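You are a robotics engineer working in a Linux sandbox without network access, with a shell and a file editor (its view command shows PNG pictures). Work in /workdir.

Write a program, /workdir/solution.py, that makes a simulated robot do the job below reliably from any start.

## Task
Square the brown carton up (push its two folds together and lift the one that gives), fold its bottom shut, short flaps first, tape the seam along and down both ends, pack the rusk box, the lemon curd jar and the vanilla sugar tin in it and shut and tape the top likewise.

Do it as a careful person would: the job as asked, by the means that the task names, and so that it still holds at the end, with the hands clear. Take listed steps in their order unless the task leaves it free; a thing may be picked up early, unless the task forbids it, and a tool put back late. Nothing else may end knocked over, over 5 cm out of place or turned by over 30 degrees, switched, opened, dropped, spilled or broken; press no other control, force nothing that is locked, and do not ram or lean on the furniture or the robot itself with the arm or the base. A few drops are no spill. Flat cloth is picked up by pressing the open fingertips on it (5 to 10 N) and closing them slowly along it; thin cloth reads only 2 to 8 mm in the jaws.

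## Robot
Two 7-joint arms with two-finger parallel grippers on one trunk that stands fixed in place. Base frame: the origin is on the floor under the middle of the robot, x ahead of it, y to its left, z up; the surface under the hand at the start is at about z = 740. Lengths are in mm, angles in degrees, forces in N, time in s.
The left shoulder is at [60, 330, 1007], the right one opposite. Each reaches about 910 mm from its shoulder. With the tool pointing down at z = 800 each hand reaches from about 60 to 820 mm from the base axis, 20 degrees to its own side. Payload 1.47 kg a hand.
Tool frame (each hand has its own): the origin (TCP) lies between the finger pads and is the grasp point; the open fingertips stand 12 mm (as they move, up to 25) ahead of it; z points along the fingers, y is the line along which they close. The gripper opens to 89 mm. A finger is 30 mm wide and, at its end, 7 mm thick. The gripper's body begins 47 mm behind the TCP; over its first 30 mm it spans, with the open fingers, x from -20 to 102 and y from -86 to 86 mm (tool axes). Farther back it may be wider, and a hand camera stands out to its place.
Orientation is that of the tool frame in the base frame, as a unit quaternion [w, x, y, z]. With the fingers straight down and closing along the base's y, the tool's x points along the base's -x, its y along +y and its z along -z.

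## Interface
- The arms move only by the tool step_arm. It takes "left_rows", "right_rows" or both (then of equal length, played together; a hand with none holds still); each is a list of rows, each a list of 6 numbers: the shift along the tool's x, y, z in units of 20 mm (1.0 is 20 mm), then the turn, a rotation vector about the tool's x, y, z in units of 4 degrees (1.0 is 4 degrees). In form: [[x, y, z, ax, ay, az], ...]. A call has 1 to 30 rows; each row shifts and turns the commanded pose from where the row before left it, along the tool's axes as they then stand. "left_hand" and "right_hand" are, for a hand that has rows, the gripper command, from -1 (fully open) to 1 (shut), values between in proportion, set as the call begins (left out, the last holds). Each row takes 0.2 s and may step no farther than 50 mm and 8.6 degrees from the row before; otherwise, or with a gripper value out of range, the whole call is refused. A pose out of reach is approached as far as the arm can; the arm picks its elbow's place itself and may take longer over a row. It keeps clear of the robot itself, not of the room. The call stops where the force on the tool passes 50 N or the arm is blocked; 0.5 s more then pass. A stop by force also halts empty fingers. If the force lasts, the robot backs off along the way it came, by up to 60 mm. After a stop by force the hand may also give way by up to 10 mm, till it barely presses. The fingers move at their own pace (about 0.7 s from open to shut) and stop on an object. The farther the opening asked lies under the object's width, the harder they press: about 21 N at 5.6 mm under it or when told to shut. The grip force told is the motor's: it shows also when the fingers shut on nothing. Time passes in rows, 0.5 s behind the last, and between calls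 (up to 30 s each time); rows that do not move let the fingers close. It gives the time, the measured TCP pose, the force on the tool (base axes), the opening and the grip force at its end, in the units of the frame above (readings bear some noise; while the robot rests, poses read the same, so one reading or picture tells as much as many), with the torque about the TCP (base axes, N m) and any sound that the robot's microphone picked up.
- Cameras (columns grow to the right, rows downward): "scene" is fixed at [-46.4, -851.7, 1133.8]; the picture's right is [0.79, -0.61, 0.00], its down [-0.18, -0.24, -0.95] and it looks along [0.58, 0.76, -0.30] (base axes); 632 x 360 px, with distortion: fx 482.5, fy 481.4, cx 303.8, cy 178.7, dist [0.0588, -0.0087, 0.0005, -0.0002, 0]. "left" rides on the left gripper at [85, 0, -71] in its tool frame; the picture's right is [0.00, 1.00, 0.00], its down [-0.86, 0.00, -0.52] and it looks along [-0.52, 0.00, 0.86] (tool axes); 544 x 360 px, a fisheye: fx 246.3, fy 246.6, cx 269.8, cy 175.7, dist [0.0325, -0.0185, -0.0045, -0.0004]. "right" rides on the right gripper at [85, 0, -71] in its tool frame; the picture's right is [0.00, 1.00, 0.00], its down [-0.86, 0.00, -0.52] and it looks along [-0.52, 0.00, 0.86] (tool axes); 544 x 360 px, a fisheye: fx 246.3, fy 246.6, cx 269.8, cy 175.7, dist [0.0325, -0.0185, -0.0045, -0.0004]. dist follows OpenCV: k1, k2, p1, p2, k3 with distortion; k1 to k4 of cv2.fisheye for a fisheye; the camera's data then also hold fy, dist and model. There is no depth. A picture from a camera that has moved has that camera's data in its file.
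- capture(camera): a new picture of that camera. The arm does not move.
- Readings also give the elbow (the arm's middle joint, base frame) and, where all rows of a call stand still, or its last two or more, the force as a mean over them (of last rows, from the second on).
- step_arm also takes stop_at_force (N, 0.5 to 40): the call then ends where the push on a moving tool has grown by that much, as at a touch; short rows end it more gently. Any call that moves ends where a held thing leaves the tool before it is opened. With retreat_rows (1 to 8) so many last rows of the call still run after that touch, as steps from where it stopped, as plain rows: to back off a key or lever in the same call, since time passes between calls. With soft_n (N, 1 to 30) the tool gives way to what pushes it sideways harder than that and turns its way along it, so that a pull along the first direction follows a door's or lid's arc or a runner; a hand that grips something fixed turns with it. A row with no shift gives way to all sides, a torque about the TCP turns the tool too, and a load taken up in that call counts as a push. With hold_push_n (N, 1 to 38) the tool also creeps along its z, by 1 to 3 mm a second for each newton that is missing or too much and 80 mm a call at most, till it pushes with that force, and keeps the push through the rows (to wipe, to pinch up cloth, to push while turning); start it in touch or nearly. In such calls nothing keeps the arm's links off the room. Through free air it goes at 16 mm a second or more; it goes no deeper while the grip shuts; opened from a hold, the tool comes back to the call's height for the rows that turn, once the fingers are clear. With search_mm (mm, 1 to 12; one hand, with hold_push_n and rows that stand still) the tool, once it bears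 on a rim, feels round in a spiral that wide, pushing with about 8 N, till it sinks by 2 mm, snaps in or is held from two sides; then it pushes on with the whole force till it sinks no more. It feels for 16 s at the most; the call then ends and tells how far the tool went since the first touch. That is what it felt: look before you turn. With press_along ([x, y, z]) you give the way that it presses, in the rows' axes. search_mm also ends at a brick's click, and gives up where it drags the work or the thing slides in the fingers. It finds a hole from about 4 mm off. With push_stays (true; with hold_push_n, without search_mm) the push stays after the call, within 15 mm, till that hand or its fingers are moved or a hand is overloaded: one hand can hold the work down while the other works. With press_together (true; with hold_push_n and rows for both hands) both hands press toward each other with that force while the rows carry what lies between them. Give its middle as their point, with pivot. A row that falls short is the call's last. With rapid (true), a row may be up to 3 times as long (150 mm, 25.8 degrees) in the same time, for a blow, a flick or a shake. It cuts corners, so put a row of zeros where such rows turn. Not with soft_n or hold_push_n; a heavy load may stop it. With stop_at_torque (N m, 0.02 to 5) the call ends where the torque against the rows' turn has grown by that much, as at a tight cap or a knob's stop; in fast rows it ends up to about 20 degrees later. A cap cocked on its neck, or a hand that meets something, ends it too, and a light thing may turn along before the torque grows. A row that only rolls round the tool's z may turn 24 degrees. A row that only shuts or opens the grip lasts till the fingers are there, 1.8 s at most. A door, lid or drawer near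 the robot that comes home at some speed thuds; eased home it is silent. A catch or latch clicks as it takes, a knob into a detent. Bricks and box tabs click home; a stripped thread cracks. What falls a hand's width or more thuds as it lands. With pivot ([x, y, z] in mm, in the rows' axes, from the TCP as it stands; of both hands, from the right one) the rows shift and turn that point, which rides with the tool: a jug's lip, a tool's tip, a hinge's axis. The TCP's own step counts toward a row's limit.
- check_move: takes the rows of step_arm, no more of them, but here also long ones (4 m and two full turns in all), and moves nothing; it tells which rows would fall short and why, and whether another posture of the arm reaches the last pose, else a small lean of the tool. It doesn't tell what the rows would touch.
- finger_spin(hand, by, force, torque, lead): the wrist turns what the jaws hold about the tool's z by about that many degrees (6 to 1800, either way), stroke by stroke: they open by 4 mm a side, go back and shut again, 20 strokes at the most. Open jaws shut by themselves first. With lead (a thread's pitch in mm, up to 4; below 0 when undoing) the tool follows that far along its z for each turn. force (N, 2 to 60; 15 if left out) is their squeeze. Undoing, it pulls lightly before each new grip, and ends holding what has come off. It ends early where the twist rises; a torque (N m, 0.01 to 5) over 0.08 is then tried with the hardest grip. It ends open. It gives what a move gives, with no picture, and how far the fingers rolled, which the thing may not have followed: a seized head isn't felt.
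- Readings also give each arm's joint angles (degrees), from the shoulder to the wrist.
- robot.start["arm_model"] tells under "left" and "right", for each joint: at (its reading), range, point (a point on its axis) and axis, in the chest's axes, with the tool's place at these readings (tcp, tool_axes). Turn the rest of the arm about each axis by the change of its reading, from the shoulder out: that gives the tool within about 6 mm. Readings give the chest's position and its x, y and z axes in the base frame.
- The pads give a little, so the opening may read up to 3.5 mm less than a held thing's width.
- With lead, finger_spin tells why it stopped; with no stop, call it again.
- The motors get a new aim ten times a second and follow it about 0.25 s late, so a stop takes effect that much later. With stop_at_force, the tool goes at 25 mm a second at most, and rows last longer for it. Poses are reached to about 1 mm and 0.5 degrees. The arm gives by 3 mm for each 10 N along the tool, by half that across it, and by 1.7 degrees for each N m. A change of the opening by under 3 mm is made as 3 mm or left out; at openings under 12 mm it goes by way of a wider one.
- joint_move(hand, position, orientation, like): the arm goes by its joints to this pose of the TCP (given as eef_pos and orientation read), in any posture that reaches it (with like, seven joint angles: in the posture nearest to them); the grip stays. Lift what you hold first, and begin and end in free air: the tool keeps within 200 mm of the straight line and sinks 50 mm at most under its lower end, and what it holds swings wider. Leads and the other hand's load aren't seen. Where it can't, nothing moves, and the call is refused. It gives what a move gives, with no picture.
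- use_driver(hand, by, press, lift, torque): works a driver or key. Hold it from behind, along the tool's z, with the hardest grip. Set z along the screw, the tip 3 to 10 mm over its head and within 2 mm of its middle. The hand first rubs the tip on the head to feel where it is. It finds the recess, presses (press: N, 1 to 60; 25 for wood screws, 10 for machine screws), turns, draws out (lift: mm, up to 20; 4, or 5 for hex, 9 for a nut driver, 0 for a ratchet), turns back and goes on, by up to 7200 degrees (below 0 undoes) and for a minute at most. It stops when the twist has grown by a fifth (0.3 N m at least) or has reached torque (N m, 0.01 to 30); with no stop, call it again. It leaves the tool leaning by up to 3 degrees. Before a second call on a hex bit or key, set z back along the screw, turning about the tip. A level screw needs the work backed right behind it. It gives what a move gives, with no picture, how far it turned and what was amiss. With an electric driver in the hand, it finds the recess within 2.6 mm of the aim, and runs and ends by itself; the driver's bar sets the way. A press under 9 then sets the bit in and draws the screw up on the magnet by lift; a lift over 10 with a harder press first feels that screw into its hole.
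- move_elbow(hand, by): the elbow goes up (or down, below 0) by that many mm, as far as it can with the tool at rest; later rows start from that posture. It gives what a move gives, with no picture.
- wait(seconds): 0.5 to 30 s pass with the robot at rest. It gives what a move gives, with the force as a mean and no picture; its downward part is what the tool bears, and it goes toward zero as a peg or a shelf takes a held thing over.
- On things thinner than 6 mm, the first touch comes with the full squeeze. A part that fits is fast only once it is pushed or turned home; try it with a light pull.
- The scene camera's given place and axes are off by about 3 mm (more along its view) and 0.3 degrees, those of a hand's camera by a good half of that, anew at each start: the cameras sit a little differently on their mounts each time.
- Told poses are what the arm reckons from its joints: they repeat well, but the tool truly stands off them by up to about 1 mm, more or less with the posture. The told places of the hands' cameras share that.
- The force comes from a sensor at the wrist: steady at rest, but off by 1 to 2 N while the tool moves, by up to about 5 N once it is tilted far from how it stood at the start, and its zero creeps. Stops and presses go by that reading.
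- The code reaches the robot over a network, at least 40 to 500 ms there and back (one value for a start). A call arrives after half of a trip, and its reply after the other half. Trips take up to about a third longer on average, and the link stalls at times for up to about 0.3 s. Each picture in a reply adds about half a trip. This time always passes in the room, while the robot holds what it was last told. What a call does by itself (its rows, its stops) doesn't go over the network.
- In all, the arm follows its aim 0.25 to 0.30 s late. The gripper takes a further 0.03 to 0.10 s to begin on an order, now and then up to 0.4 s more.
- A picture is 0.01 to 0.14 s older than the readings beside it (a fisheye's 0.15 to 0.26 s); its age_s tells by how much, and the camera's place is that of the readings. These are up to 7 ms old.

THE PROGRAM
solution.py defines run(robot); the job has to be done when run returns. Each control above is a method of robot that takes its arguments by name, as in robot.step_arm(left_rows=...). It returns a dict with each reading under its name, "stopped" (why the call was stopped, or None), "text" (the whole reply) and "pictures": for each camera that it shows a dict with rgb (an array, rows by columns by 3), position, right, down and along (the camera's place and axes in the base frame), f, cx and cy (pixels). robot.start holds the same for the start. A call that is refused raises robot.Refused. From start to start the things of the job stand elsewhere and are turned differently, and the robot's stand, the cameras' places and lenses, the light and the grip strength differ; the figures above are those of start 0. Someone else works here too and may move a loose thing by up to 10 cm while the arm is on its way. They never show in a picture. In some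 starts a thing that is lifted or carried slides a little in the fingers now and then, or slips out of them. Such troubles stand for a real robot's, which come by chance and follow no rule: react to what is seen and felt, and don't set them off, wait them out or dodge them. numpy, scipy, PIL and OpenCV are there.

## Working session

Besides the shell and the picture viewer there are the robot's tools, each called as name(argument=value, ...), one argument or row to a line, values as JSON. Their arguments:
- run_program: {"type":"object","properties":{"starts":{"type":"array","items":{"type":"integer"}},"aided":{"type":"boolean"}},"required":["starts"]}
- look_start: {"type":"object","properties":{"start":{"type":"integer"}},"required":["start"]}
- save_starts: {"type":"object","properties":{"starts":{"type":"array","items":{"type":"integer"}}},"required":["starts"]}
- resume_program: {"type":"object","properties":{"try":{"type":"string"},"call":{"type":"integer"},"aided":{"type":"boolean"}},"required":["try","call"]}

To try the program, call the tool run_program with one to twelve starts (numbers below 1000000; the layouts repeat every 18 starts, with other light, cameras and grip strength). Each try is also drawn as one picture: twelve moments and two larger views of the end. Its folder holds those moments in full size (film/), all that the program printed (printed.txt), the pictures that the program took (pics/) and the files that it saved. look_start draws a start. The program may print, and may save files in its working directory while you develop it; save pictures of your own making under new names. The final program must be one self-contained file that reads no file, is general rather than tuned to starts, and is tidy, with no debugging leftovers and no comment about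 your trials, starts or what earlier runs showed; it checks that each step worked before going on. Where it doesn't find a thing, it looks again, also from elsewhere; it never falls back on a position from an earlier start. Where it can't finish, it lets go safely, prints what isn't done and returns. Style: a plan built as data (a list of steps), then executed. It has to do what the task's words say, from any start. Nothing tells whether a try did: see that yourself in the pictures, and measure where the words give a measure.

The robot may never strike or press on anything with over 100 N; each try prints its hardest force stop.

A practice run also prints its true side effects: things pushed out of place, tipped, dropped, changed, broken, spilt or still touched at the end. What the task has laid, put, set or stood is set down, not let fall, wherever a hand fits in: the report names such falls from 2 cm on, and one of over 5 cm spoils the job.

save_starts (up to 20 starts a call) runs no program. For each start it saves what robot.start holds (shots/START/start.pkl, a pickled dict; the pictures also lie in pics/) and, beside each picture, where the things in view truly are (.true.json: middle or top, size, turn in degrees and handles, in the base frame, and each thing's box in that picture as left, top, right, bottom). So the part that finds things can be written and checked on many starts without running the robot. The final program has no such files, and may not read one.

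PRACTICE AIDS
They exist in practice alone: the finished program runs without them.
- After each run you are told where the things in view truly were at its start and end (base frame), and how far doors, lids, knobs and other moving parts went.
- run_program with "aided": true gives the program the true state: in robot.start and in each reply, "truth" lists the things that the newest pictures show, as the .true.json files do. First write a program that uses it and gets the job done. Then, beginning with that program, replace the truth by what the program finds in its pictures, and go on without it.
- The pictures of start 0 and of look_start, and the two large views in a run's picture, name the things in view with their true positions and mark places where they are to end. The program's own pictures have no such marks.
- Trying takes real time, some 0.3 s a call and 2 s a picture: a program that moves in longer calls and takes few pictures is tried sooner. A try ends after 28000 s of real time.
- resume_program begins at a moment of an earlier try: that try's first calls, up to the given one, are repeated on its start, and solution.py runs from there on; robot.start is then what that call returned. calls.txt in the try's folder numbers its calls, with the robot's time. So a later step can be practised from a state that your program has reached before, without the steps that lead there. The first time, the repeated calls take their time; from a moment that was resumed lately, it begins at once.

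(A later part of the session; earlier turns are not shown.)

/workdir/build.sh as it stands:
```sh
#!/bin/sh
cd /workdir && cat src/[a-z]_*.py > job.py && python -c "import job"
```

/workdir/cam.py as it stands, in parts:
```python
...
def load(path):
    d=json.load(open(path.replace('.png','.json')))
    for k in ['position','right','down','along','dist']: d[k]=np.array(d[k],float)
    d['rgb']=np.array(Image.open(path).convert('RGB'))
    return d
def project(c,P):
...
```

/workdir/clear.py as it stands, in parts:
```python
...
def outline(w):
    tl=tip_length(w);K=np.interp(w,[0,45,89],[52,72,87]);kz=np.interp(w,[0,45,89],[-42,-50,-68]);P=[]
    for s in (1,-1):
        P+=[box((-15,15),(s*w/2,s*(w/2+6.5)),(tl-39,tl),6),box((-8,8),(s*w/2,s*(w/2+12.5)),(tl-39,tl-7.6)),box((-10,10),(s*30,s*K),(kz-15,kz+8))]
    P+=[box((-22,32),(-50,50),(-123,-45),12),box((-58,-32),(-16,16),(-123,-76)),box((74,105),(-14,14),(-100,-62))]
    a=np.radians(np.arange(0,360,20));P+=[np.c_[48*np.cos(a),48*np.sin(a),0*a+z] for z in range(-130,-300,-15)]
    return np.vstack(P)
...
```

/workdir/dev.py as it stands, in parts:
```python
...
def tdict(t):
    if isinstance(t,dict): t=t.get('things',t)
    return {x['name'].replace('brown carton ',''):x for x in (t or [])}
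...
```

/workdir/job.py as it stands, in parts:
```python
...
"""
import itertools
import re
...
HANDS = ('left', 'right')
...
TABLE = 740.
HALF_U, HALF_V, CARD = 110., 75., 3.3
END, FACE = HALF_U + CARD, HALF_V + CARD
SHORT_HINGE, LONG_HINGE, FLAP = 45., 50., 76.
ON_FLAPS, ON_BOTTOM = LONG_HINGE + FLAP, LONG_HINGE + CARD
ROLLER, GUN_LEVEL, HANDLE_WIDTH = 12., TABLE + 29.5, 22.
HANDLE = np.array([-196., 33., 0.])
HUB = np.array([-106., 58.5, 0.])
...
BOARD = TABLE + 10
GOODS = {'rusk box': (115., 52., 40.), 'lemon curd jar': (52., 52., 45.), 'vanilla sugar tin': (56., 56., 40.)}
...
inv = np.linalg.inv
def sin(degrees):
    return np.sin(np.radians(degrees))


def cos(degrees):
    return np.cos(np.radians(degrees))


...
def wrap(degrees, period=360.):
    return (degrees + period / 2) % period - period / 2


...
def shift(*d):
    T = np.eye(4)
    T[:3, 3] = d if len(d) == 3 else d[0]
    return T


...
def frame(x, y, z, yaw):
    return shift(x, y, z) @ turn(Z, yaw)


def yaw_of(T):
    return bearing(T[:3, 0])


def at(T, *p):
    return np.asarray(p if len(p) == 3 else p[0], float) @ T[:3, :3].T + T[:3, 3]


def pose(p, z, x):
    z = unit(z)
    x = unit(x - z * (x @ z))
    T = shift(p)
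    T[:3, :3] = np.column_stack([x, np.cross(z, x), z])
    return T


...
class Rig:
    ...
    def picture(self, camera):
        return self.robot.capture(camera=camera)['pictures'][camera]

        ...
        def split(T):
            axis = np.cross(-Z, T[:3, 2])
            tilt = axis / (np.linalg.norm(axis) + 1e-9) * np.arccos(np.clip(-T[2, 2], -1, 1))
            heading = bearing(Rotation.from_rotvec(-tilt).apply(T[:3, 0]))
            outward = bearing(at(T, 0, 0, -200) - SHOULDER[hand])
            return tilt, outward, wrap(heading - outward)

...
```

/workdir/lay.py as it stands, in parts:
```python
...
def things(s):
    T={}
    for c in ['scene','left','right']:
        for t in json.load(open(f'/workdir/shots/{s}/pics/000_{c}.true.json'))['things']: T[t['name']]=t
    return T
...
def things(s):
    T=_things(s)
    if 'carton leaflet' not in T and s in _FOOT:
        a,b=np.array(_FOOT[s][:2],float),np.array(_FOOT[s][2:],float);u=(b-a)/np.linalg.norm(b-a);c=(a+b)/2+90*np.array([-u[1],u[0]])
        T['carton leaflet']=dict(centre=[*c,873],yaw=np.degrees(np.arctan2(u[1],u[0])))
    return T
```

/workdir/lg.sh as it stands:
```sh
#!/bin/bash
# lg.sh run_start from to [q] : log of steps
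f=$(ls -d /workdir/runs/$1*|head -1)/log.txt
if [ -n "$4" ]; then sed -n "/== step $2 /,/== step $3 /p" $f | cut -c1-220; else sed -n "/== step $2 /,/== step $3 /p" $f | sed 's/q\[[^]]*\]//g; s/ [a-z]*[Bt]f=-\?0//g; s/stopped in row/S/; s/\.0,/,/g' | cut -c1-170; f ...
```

View /workdir/tmp/v.png

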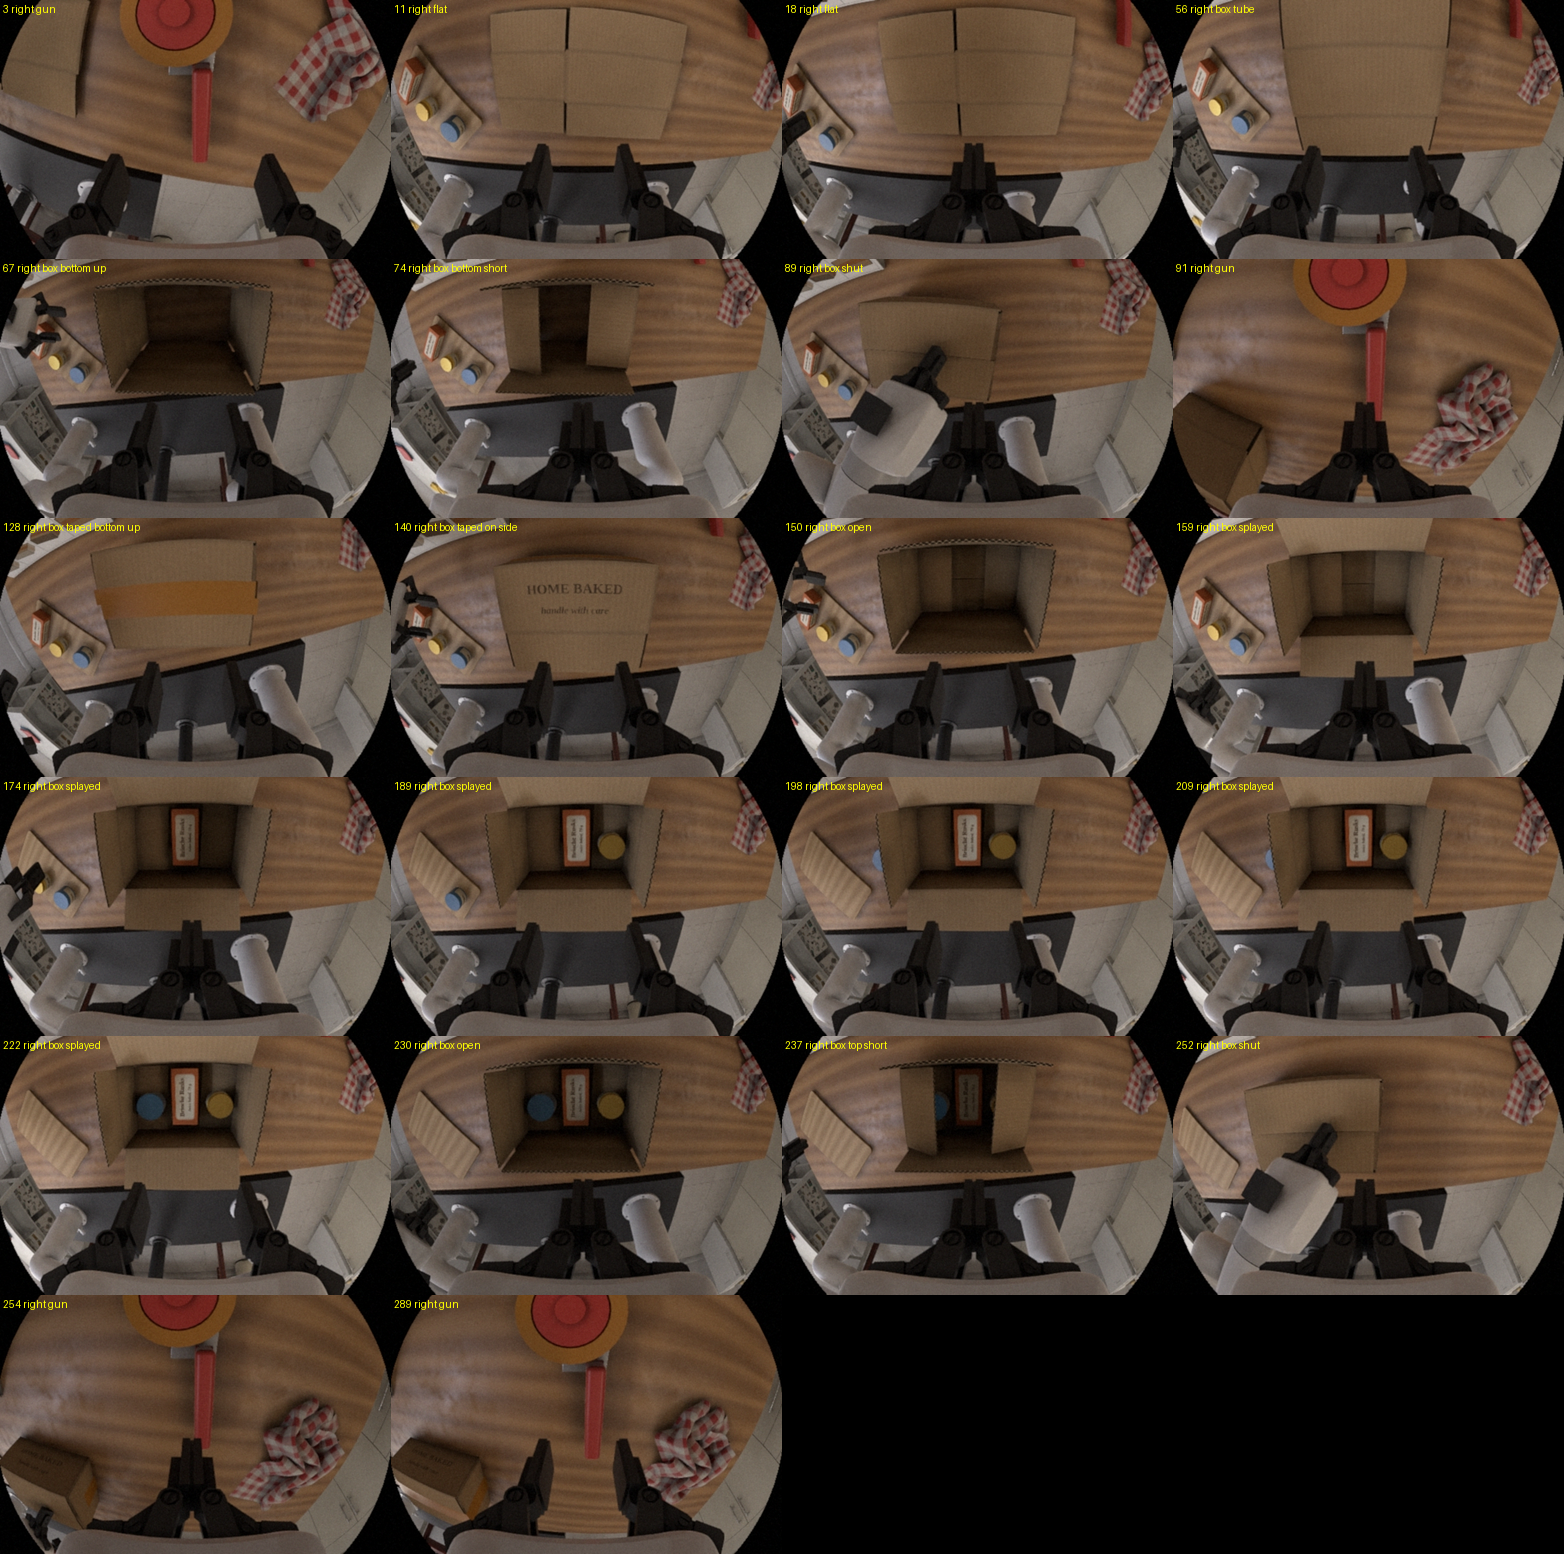

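```bash
cd /workdir; cat > tmp/chroma.py <<'E'
import sys,glob,pickle,numpy as np,cv2
from PIL import Image
def feats(rgb):
    a=cv2.GaussianBlur(rgb.astype(np.float32),(0,0),1.0)+2
    L=np.log(a);return L[...,0]-L[...,1],L[...,1]-L[...,2],L.mean(-1)
rows=[]
S=[pickle.load(open(f'/workdir/runs/054_start3/shot_{n:03d}.pkl','rb'))['pic'] for n in (11,67,89)]
S+=[pickle.load(open(f'/workdir/shots/{n}/start.pkl','rb'))['pictures']['right'] for n in (0,5,9)]
for p in S:
    rg,gb,l=feats(p['rgb'])
    h=rg-0.75*gb
    im=[p['rgb']]+[cv2.applyColorMap(np.clip((x-a)/(b-a)*255,0,255).astype(np.uint8),cv2.COLORMAP_TURBO)[...,::-1] for x,a,b in((rg,0.1,0.6),(h,-0.25,0.25))]
    rows.append(np.hstack(im))
Image.fromarray(np.vstack(rows)).resize((1224,1620)).save('/workdir/tmp/v.png')
E
python tmp/chroma.py
```

```text
(no output)
```

View /workdir/tmp/v.png

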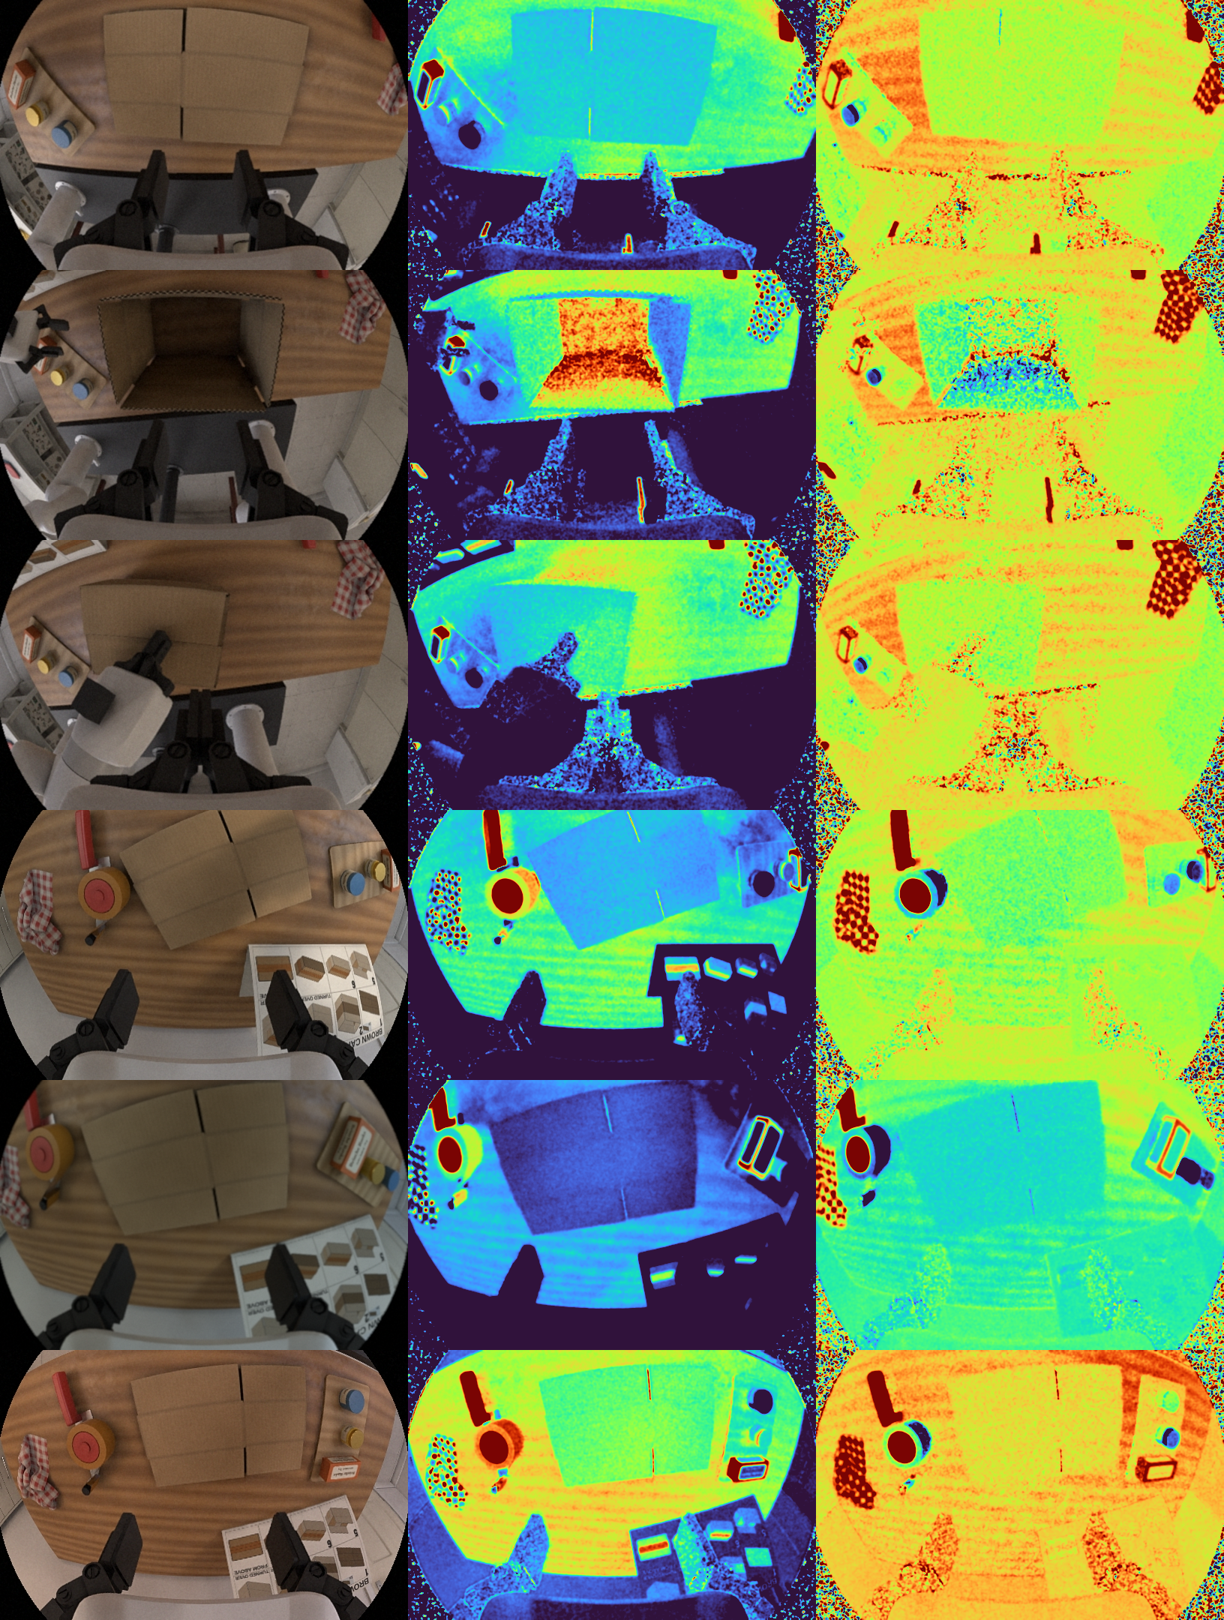

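```bash
cd /workdir; cat lay.py | head -30; python - <<'E'
import pickle,numpy as np,cv2,cam,lay
from job import *
np.set_printoptions(precision=2,suppress=True,linewidth=200)
st=pickle.load(open('shots/0/start.pkl','rb'));p=st['pictures']['right'];print({k:(v if k!='rgb' else 0) for k,v in p.items()})
R={}
for n in range(18):
    st=pickle.load(open(f'shots/{n}/start.pkl','rb'));T=lay.things(n)
    for c in('left','right'):
        p=st['pictures'][c];p={k:(np.array(v) if isinstance(v,(list,tuple)) else v) for k,v in p.items()}
        L=np.log(cv2.GaussianBlur(p['rgb'].astype(np.float32),(0,0),1)+2);F=np.dstack([L.mean(-1),L[...,0]-L[...,1],L[...,1]-L[...,2]])
        up=F[:190,60:-60].reshape(-1,3);body=np.median(F[338:356,170:370].reshape(-1,3),0)
        m=up[(up[:,1]+up[:,2]-body[1]-body[2]>0.25)];ref=np.median(m,0)
        def add(k,P):
            uv=cam.project(p,P)
            if 20<uv[0]<524 and 4<uv[1]<200: R.setdefault(k,[]).append(np.r_[F[int(uv[1]+.5),int(uv[0]+.5)]-ref,F[int(uv[1]+.5),int(uv[0]+.5)]-body])
        R.setdefault('ref',[]).append(np.r_[ref,ref-body])
        for k,h in(('lemon curd jar',795),('vanilla sugar tin',790),('rusk box',790)): add(k,np.r_[T[k]['centre'][:2],h])
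        r=frame(*T['rusk box']['centre'][:2],790,T['rusk box']['yaw'])
        for d in(52,-52): add('rusk rim',at(r,d,0,0))
        add('rusk label',at(r,25,12,0))
        c_=T['brown carton'];add('carton',at(frame(*c_['centre'][:2],746,c_['yaw']),100,0,0))
        b=T['gift board'];add('board',at(frame(*b['centre'][:2],750,b['yaw']),60,40,0))
        if 'red tape gun' in T:
            g=T['red tape gun'];G=frame(*g['centre'][:2],GUN_LEVEL,g['yaw'])@shift(141.5,-50.5,0)
            add('hub',at(G,-126,58,26));add('handle',at(G,-230,33,14));add('roll',at(G,-152,58,24))
for k,v in R.items():
    v=np.array(v);print(f'{k:18s}',len(v),'med',np.median(v,0),'lo',np.percentile(v,5,0)[:3],'hi',np.percentile(v,95,0)[:3],'sd',v.std(0)[[1,2,4,5]])
E
for r in 054_start3 054_start16; do ./lg.sh $r 4 5 | grep TRUE | cut -c1-120;  ./lg.sh $r 5 7 | grep TRUE| cut -c1-120; done
```

```text
import json,pickle,numpy as np
from core import *
def things(s):
    T={}
    for c in ['scene','left','right']:
        for t in json.load(open(f'/workdir/shots/{s}/pics/000_{c}.true.json'))['things']: T[t['name']]=t
    return T
def fr(t,z=740): return shift(*t['centre'][:2],z)@turn(Z,t['yaw'])
_FOOT={1:(655,190,727,-219),9:(597,167,704,-212),4:(859,206,790,-199),6:(800,389,677,-2),8:(863,295,695,-73),10:(726,254,705,-182),14:(701,394,713,-15),16:(707,166,773,-264)}
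_things=things
def things(s):
    T=_things(s)
    if 'carton leaflet' not in T and s in _FOOT:
        a,b=np.array(_FOOT[s][:2],float),np.array(_FOOT[s][2:],float);u=(b-a)/np.linalg.norm(b-a);c=(a+b)/2+90*np.array([-u[1],u[0]])
        T['carton leaflet']=dict(centre=[*c,873],yaw=np.degrees(np.arctan2(u[1],u[0])))
    return T
{'position': array([ 363.5, -302.7, 1124.5]), 'right': array([-0.,  1.,  0.]), 'down': array([0.86, 0.  , 0.52]), 'along': array([ 0.52,  0.  , -0.86]), 'f': 246.3, 'cx': 269.8, 'cy': 175.7, 'fy': 246.6, 'dist': array([ 0.03, -0.02, -0.  , -0.  ]), 'model': 'fisheye', 'age_s': 0.182, 'rgb': 0}
ref                36 med [ 4.45  0.25  0.31 -0.45  0.21  0.3 ] lo [4.25 0.19 0.25] hi [4.65 0.3  0.36] sd [0.04 0.03 0.02 0.02]
lemon curd jar     35 med [-0.14 -0.03  0.36 -0.47  0.17  0.63] lo [-0.55 -0.09  0.19] hi [0.43 0.04 0.52] sd [0.05 0.11 0.05 0.11]
vanilla sugar tin  30 med [ 0.03 -0.69 -0.63 -0.4  -0.47 -0.32] lo [-0.24 -0.74 -0.67] hi [ 0.34 -0.48 -0.56] sd [0.08 0.03 0.09 0.04]
rusk box           30 med [ 0.61 -0.2  -0.24  0.19  0.01  0.06] lo [ 0.41 -0.24 -0.27] hi [ 0.72 -0.18 -0.21] sd [0.06 0.04 0.06 0.04]
rusk rim           59 med [ 0.05  0.29  0.08 -0.37  0.5   0.4 ] lo [-0.13  0.04 -0.14] hi [0.39 0.34 0.23] sd [0.09 0.14 0.09 0.14]
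rusk label         29 med [ 0.63 -0.2  -0.24  0.17  0.02  0.06] lo [ 0.47 -0.22 -0.27] hi [ 0.71 -0.15 -0.21] sd [0.03 0.02 0.03 0.02]
carton             35 med [-0.02 -0.01  0.01 -0.43  0.2   0.31] lo [-0.17 -0.04 -0.03] hi [0.11 0.01 0.05] sd [0.02 0.03 0.02 0.03]
board              36 med [ 0.26 -0.07 -0.06 -0.11  0.15  0.22] lo [ 0.13 -0.13 -0.22] hi [ 0.63 -0.04 -0.02] sd [0.03 0.06 0.04 0.06]
hub                12 med [-0.2   0.65 -0.17 -0.65  0.85  0.13] lo [-0.34  0.51 -0.2 ] hi [-0.02  0.7  -0.16] sd [0.07 0.02 0.08 0.03]
handle             12 med [-0.01  0.46 -0.21 -0.46  0.67  0.1 ] lo [-0.32  0.37 -0.24] hi [ 0.16  0.56 -0.14] sd [0.07 0.03 0.06 0.04]
roll               12 med [-0.    0.14  0.3  -0.45  0.34  0.59] lo [-0.16  0.08  0.11] hi [0.21 0.17 0.39] sd [0.03 0.1  0.04 0.1 ]
   TRUE tube [449, -142, 742.0] -90.0 0 bw=91 lw=89 rw=89
   TRUE bottom up [351, -161, 866.0] -98.0 90 bw=89 lw=91 rw=91
   TRUE bottom short [354, -143, 866.0] -99.0 90 bw=93 ftf=1 lBf=69 lw=87 rBf=94 rw=87
   TRUE tube [451, -337, 742.0] -90.0 0 bw=89 lw=91 rw=91
   TRUE bottom up [351, -283, 866.0] -98.0 90 bw=89 ftf=2 lw=91 rw=91
   TRUE bottom short [351, -281, 866.0] -98.0 90 bw=90 ftf=2 lBf=77 lw=90 rBf=80 rw=90
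```

```bash
cd /workdir; python - <<'E'
import glob,pickle
from PIL import Image,ImageDraw
ims=[]
for run,f in (('054_start3',lambda s:s['tag'].startswith('good')),('038',lambda s:s['tag']=='trouble')):
    for p in sorted(glob.glob(f'runs/{run}*/shot_*.pkl')):
        s=pickle.load(open(p,'rb'))
        if f(s): im=Image.fromarray(s['pic']['rgb']);ImageDraw.Draw(im).text((3,3),f"{run} {s['n']} {s['tag']}",fill='yellow');ims.append(im)
print(len(ims));ims=ims[:3]+ims[4:5]+ims[-3:]
o=Image.new('RGB',(544*3,360*3))
for k,i in enumerate(ims): o.paste(i,(k%3*544,k//3*360))
o.save('tmp/v.png')
E
```

```text
9
```

View /workdir/tmp/v.png

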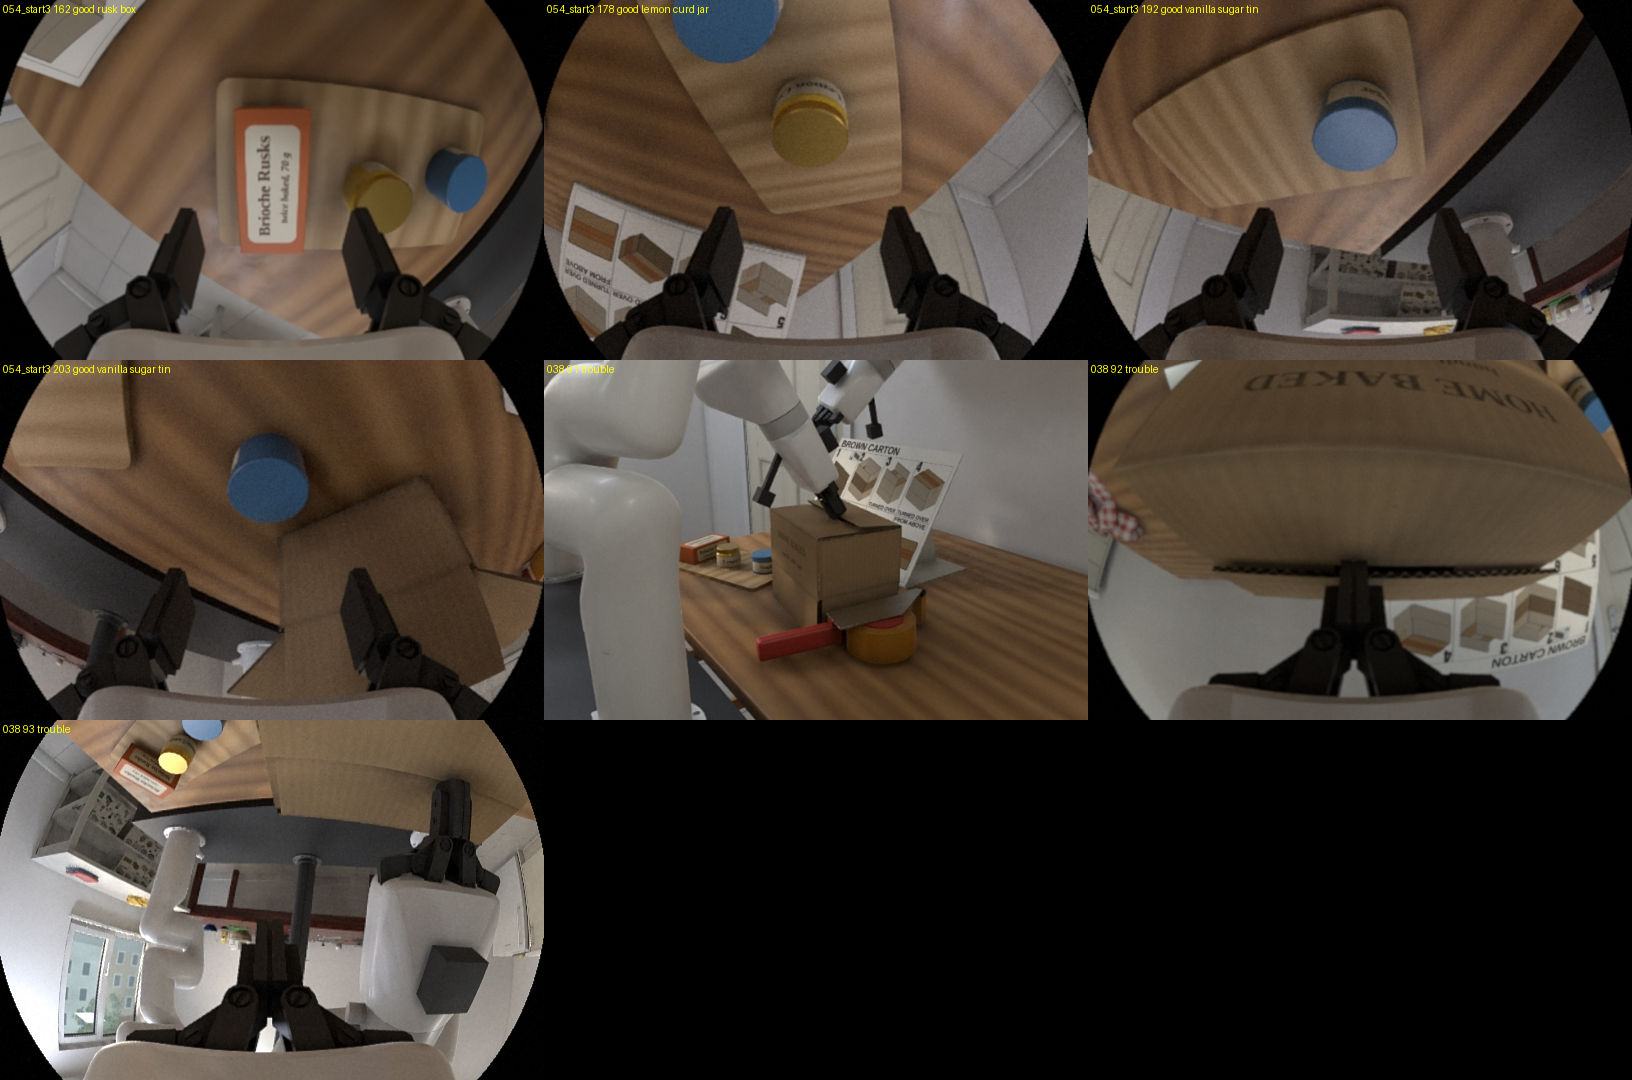

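```bash
cd /workdir; cat > src/c_eyes.py <<'E'
# ---------------------------------------------------------------- outlines

# colours as log(red / green) and log(green / blue) against white, and how far they may stray
BROWN, RED, GOLD = (0.25, 0.40, 0.36), (0.78, 0.12, 0.32), (0.17, 0.72, 0.30)
BLUE, WHITE, ORANGE = (-0.45, -0.32, 0.38), (0.01, 0.05, 0.14), (0.52, 0.40, 0.22)
SAMPLES = (np.arange(3) + 0.5) / 3


def line(a, b, outward, colour, piece=36.):
    """An edge in short pieces of three points, each with the way out of the thing and the colour within."""
    count = max(1, round(np.linalg.norm(np.subtract(b, a)) / piece))
    share = (np.arange(count)[:, None] + SAMPLES)[..., None] / count
    points = a + share * np.subtract(b, a)
    return np.concatenate([points, np.broadcast_to([*outward, *colour], (count, 3, 6))], axis=-1)


def arc(middle, radius, colour, first=0., last=360., count=12):
    angles = first + (last - first) * (np.arange(count)[:, None] + SAMPLES) / count
    outward = np.stack([cos(angles), sin(angles), 0 * angles], axis=-1)
    return np.concatenate([middle + radius * outward, outward, np.broadcast_to(colour, outward.shape)], axis=-1)


def rectangle(left, right, near, far, z, colour, piece=36., skew=0.):
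    def corner(u, v):
        return u + v * sin(skew), v, z
    return [line(corner(left, v), corner(right, v), side * Y, colour, piece) for v, side in ((near, -1), (far, 1))] + [
        line(corner(u, near), corner(u, far), side * X, colour, piece) for u, side in ((left, -1), (right, 1))]


def flat_outline():
    return rectangle(-HALF_U - 1.5, HALF_U + 2 * HALF_V + 1.5, -ON_FLAPS, ON_FLAPS, 6, BROWN, 45)


def lying_outline(far):
    return rectangle(-END, END, -ON_FLAPS, far, FACE, BROWN)


def shut_outline(skew=0.):
    return rectangle(-END, END, -FACE, FACE, ON_BOTTOM - 1.5, BROWN, 26, skew)


def open_outline(skew=0., left=0., right=0., near=0., far=0.):
    """The edges of an upright carton's upper flaps, which are folded in by the given angles."""
    def on_short(side, radius, v):
        angle = left if side < 0 else right
        return (side * (HALF_U - radius * sin(angle) + CARD * cos(angle)) + v * sin(skew), v,
                SHORT_HINGE + radius * cos(angle) + CARD * sin(angle))

    def on_long(side, radius, u):
        angle = near if side < 0 else far
        return (u + side * HALF_V * sin(skew), side * (HALF_V - radius * sin(angle) + CARD * max(0, cos(2 * angle))),
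                LONG_HINGE + radius * cos(angle))
    edges = []
    for side in (-1, 1):
        edges.append(line(on_long(side, FLAP, -HALF_U), on_long(side, FLAP, HALF_U), side * Y, BROWN))
        if max(left, right) < 30:
            edges.append(line(on_short(side, FLAP, -HALF_V), on_short(side, FLAP, HALF_V), side * X, BROWN, 26))
        else:
            edges.append(line(on_short(side, FLAP, -HALF_V), on_short(side, FLAP, HALF_V), -side * X, BROWN))
            edges.append(line((side * END - HALF_V * sin(skew), -HALF_V, SHORT_HINGE),
                              (side * END + HALF_V * sin(skew), HALF_V, SHORT_HINGE), side * X, BROWN))
            edges += [line(on_short(side, 0, v * 74), on_short(side, FLAP, v * 74), v * Y, BROWN) for v in (-1, 1)]
        if min(near, far) < -25:
            edges.append(line(on_long(side, 0, -HALF_U), on_long(side, 0, HALF_U), -side * Y, BROWN))
        if min(near, far) < -25 or max(left, right) > 30:
            edges += [line(on_long(side, 0, u * HALF_U), on_long(side, FLAP, u * HALF_U), u * X, BROWN) for u in (-1, 1)]
    return edges


def gun_outline(side=1):
    """The red hub and handle of the tape gun, lying with its open side up (1) or down (-1)."""
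    mirror = np.array([1, side, 1])
    hub = arc(HUB * mirror + 26 * Z, 37, RED) if side > 0 else arc(HUB * mirror + 26 * Z, 37, RED, -165, -15, 6)
    middle = side * HANDLE[1]
    return [hub] + rectangle(-295, -165, middle - HANDLE_WIDTH / 2, middle + HANDLE_WIDTH / 2, 14, RED, 22)


def good_outline(name, rise=0.):
    length, width, height = GOODS[name]
    if length == width:
        return [arc((height + rise) * Z, LIDS[name][0], LIDS[name][1])]
    return (rectangle(-length / 2, length / 2, -width / 2, width / 2, height + rise, ORANGE, 26)
            + rectangle(-47, 47, -19.5, 19.5, height + rise, WHITE, 20))


LIDS = {'lemon curd jar': (25., GOLD), 'vanilla sugar tin': (28., BLUE)}


# ---------------------------------------------------------------- seeing

class View:
    """A picture of a hand's camera, in which outlines are sought."""

    def __init__(self, picture):
        self.picture = picture
        self.axes = np.column_stack([picture[axis] for axis in ('right', 'down', 'along')]).astype(np.float32)
        rgb = picture['rgb'].astype(np.float32)
        white = np.log(np.median(rgb[-22:-4, 170:-170], axis=(0, 1)) + 2)
        rows, columns = np.indices(rgb.shape[:2]) - np.array([picture['cy'], picture['cx']])[:, None, None]
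        free = (rows < 20 + np.clip(1.2 * (abs(columns) - 115), 0, 90)) & (np.hypot(rows, columns) < 262)
        self.layers = {}
        for blur in (0.8, 1.5, 2.5):
            r, g, b = np.moveaxis(np.log(cv2.GaussianBlur(rgb, (0, 0), blur) + 2) - white, -1, 0)
            self.layers[blur] = np.dstack([(r + g + b) / 3, r - g, g - b, free]).astype(np.float32)

    def sample(self, points, blur):
        """Brightness, two colour ratios and a share of being in view, at each of the points."""
        x, y, z = np.moveaxis((points - self.picture['position']).astype(np.float32) @ self.axes, -1, 0)
        aside = np.hypot(x, y) + 1e-6
        angle = np.minimum(np.arctan2(aside, z), 1.4)
        scale = angle * np.polyval(np.float32([*self.picture['dist'][3::-1], 1]), angle * angle) / aside
        columns = np.float32(self.picture['cx'] + self.picture['f'] * x * scale).reshape(len(points), -1)
        rows = np.float32(self.picture['cy'] + self.picture['fy'] * y * scale).reshape(len(points), -1)
        return cv2.remap(self.layers[blur], columns, rows, cv2.INTER_LINEAR).reshape(*x.shape, 4)

    def support(self, pieces, base, places, span, blur):
        """For each place (x, y, yaw in the frame base) and each piece, how well the picture shows that edge."""
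        c, s = cos(places[:, 2]), sin(places[:, 2])
        turns = base[:3, :3] @ np.moveaxis([[c, -s, 0 * c], [s, c, 0 * c], [0 * c, 0 * c, 1 + 0 * c]], -1, 0)
        origins = at(base, places * [1, 1, 0])
        sides = np.stack([pieces[..., :3] + way * span * pieces[..., 3:6] for way in (-1, 1)])
        points = sides.reshape(-1, 3) @ np.swapaxes(turns, 1, 2) + origins[:, None]
        seen = self.sample(points, blur).reshape(len(places), 2, -1, 3, 4).mean(3)
        inside, outside, colour = seen[:, 0], seen[:, 1], pieces[:, 0, 6:]
        contrast = np.linalg.norm((inside - outside)[..., :3] / [0.3, 0.07, 0.09], axis=-1)
        stray = np.linalg.norm(inside[..., 1:3] - colour[:, :2], axis=-1) / colour[:, 2]
        return contrast / (contrast + 0.6) / (1 + stray ** 4) * (np.minimum(inside[..., 3], outside[..., 3]) > 0.99)

    def find(self, outline, base, reach, swing, shape):
        """Fits an outline within reach mm and swing degrees of the frame base.

        shape gives a first value and a range for each of the outline's own figures."""
        figures = {name: first for name, (first, _) in shape.items()}
        pieces = np.concatenate(outline(**figures))
        size = np.linalg.norm(pieces[..., :2] - pieces[..., :2].mean((0, 1)), axis=-1).max()
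        shifts, turns = (np.linspace(-far, far, 2 * int(far / step) + 1) * (far >= step)
                         for far, step in ((reach, 6.), (swing, 450 / size)))
        places = np.array(list(itertools.product(shifts, shifts, turns)))
        scores = np.concatenate([self.support(pieces, base, places[k:k + 2000], 5, 2.5).mean(1)
                                 for k in range(0, len(places), 2000)])
        cube = scores.reshape(len(shifts), len(shifts), len(turns))
        peaks = np.flatnonzero(cube == ndimage.maximum_filter(cube, 3))
        return max((self.refine(outline, base, places[k], 450 / size * (swing > 0), shape)
                    for k in peaks[np.argsort(-scores[peaks])[:6]]), key=lambda fit: fit.score)

    def refine(self, outline, base, place, swing, shape):
        figures = {name: first for name, (first, _) in shape.items()}
        moves = np.array(list(itertools.product((0, -1, 1), repeat=3))) * [2.5, 2.5, swing / 3]
        for share, span, blur in ((1, 4, 2.5), (0.5, 2.5, 1.5), (0.25, 1.5, 0.8), (0.1, 1.5, 0.8)):
            def rate(figures, places):
                return self.support(np.concatenate(outline(**figures)), base, places, span, blur)
            for name, (_, spread) in shape.items():
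                values = figures[name] + share ** 1.5 * spread * np.linspace(-1, 1, 11)
                figures[name] = max(values, key=lambda value: rate({**figures, name: value}, place[None]).mean())
            for _ in range(4):
                best = rate(figures, place + share * moves).mean(1).argmax()
                place = place + share * moves[best]
        return Fit(base @ frame(*place[:2], 0, place[2]), figures, rate(figures, place[None]).mean())


Fit = collections.namedtuple('Fit', 'pose figures score')


class Eyes:
    def __init__(self, rig):
        self.rig = rig


E
sed -i 's/^import itertools$/import collections\nimport functools\nimport itertools/' src/a_base.py; ./build.sh
cat > vt.py <<'E'
"""vision tests on saved shots"""
import sys,glob,pickle,time,functools
import numpy as np,cv2,cam,dev,lay
from PIL import Image,ImageDraw
from job import *
def shots(runs,f):
    for run in runs:
        for p in sorted(glob.glob(f'/workdir/runs/{run}*/shot_*.pkl')):
            s=pickle.load(open(p,'rb'))
            if s['cam']!='scene' and f(s): s['run']=p.split('/')[-2];s['T']=dev.tdict(s.get('truth'));yield s
def draw(pic,outline,fit,text='',k=2):
    im=Image.fromarray(pic['rgb']).resize((544*k,360*k),Image.BICUBIC);d=ImageDraw.Draw(im)
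    P=np.concatenate(outline(**fit.figures));uv=cam.project(pic,at(fit.pose,P[...,:3]))
    s=View(pic).support(P,fit.pose,np.zeros((1,3)),1.5,.8)[0]
    for q,w in zip(uv,s):
        for u,v in q: d.ellipse([(u+.5)*k-1.2,(v+.5)*k-1.2,(u+.5)*k+1.2,(v+.5)*k+1.2],fill=(0,255,0) if w>.5 else (255,255,0) if w>.3 else (255,0,255))
    d.text((3,3),text,fill='yellow');return im
def sheet(ims,cols,crop=None):
    if crop: ims=[i.crop(crop) for i in ims]
    w,h=ims[0].size;o=Image.new('RGB',(w*cols,h*((len(ims)+cols-1)//cols)))
    for k,i in enumerate(ims): o.paste(i,(k%cols*w,k//cols*h))
    o.save('/workdir/tmp/v.png')
def err(true,fit,period=360): return np.r_[at(inv(true),fit.pose[:3,3])[:2],wrap(yaw_of(fit.pose)-yaw_of(true),period)]
def gun_true(c): return frame(*c['centre'][:2],GUN_LEVEL,c['yaw'])@shift(141.5,-50.5,0)
E
cat > tmp/t1.py <<'E'
import sys;sys.path.insert(0,'/workdir')
from vt import *
rng=np.random.default_rng(0);t0=time.time()
for n in range(18):
    st=pickle.load(open(f'/workdir/shots/{n}/start.pkl','rb'));T=lay.things(n);V={h:View(st['pictures'][h]) for h in HANDS};out=[]
    c=T['brown carton'];true=frame(*c['centre'][:2],TABLE,c['yaw'])
    f=V['right'].find(flat_outline,frame(440,-150,TABLE,-92),180,36,{});out.append(f'flat {err(true,f)} {f.score:.2f}')
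    if 'red tape gun' in T:
        true=gun_true(T['red tape gun']);f=V['right'].find(gun_outline,frame(620,-560,GUN_LEVEL,0),180,30,{});out.append(f'gun {err(true,f)} {f.score:.2f}')
    for g in GOODS:
        true=frame(*T[g]['centre'][:2],BOARD,T[g]['yaw']);f=V['left'].find(functools.partial(good_outline,g),frame(460,130,BOARD,0),220,90*(g=='rusk box'),{})
        out.append(f"{g[0]} {err(true,f,180)[:3 if g=='rusk box' else 2]} {f.score:.2f}")
    print(n,' | '.join(out).replace('  ',' '),flush=True)
print(time.time()-t0)
E
timeout 550 python tmp/t1.py
```

```text
0 flat [-1.3 -1.3 0.4] 0.42 | r [-3.4 -2.7 -1.5] 0.43 | l [-1.6 -3.8] 0.64 | v [-1.5 -2.5] 0.81
1 flat [5.8 2.4 0.6] 0.32 | gun [ 1.3 1.6 -0.5] 0.54 | r [ 2.9 -1.1 -0.1] 0.53 | l [ 2.1 -1.7] 0.82 | v [0.5 1.3] 0.82
2 flat [ 1.5 -0.5 -0.3] 0.49 | gun [-1.6 0.6 -0.4] 0.59 | r [ 2.5 -3.4 0.1] 0.54 | l [0.7 0. ] 0.80 | v [ 0. -0.4] 0.76
3 flat [ 6. -2.7 1.7] 0.41 | gun [-1.7 -0.9 0.1] 0.53 | r [-0.2 -2.3 -0.1] 0.50 | l [-2.8 -1.3] 0.80 | v [-2.2 1. ] 0.76
4 flat [-198.9  37.7 -23.6] 0.33 | r [-3.4 -2.1 -1.3] 0.58 | l [5.2 7.9] 0.54 | v [215.5 239.5] 0.06
5 flat [ 4.6 -0.8 -0.7] 0.40 | gun [-24.8 -30.9 -18.3] 0.33 | r [2.8 2.6 0.1] 0.58 | l [3. 6.1] 0.70 | v [-0.2 3.4] 0.84
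6 flat [ 0.3 2.3 -0.7] 0.40 | r [ 4.1 -1.9 -0.3] 0.49 | l [1. 0.1] 0.79 | v [ 1. -3.3] 0.37
7 flat [3. 0.3 0.9] 0.41 | gun [-0.5 -0.2 -0.7] 0.61 | r [ 0.2 1.2 -0.1] 0.54 | l [3.5 1.2] 0.82 | v [0.8 2.3] 0.88
8 flat [191.4 20.  30.9] 0.32 | gun [ 1.9 4.8 -0.3] 0.60 | r [ 36.8 -350.9  -0.4] 0.20 | l [ 0.7 -10.7] 0.65 | v [-0.2 -2.8] 0.83
9 flat [-1.7 2.1 0.6] 0.48 | r [-0.7 1.8 -0.2] 0.55 | l [-2.3 0. ] 0.81 | v [-2.8 0.8] 0.86
10 flat [1. 1.2 0.1] 0.46 | r [-214.9 -277.3  79.4] 0.22 | l [-0.9 -6.8] 0.71 | v [-1.2 -0.8] 0.88
11 flat [ 3.3 -1. -0.5] 0.39 | gun [-1.9 -0.2 0.1] 0.63 | r [ -98. -327.3  8. ] 0.21 | l [-0.7 2.2] 0.79 | v [-1.6 1.4] 0.89
12 flat [1.6 0.1 1.4] 0.36 | gun [-2. -0.1 -3.1] 0.34 | r [2.9 1.6 0.7] 0.43 | l [ 0.5 -0.7] 0.74 | v [0.9 1.5] 0.48
13 flat [ 4.2 -0.8 0.5] 0.37 | gun [-1.6 0.9 -0.4] 0.43 | r [-2.1 -2.9 0.2] 0.53 | l [-1.7 -0.6] 0.80 | v [-2.  0.6] 0.76
14 flat [ 1.9 -1.8 -0.5] 0.43 | r [ 3.9 0.9 -0.3] 0.59 | l [1.8 1.7] 0.75 | v [2.8 1.4] 0.81
15 flat [1.9 2.7 0.9] 0.42 | gun [ 1.3 -0.6 -0.6] 0.56 | r [-2.8 0.1 0. ] 0.52 | l [2.8 2.6] 0.78 | v [1. 1.8] 0.77
16 flat [ 1.2 -3.5 -0.4] 0.47 | gun [-1.  2.6 0.9] 0.74 | r [ 5.8 2.6 -0.3] 0.55 | l [5.5 1.2] 0.78 | v [3.7 2.7] 0.82
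17 flat [ 2.7 1.3 -0.3] 0.30 | gun [-21.7 -26.8 -17. ] 0.36 | r [-0.7 -0.1 0.6] 0.78 | l [-1.7 0.7] 0.82 | v [-1.4 0.9] 0.80
103.58293843269348
```

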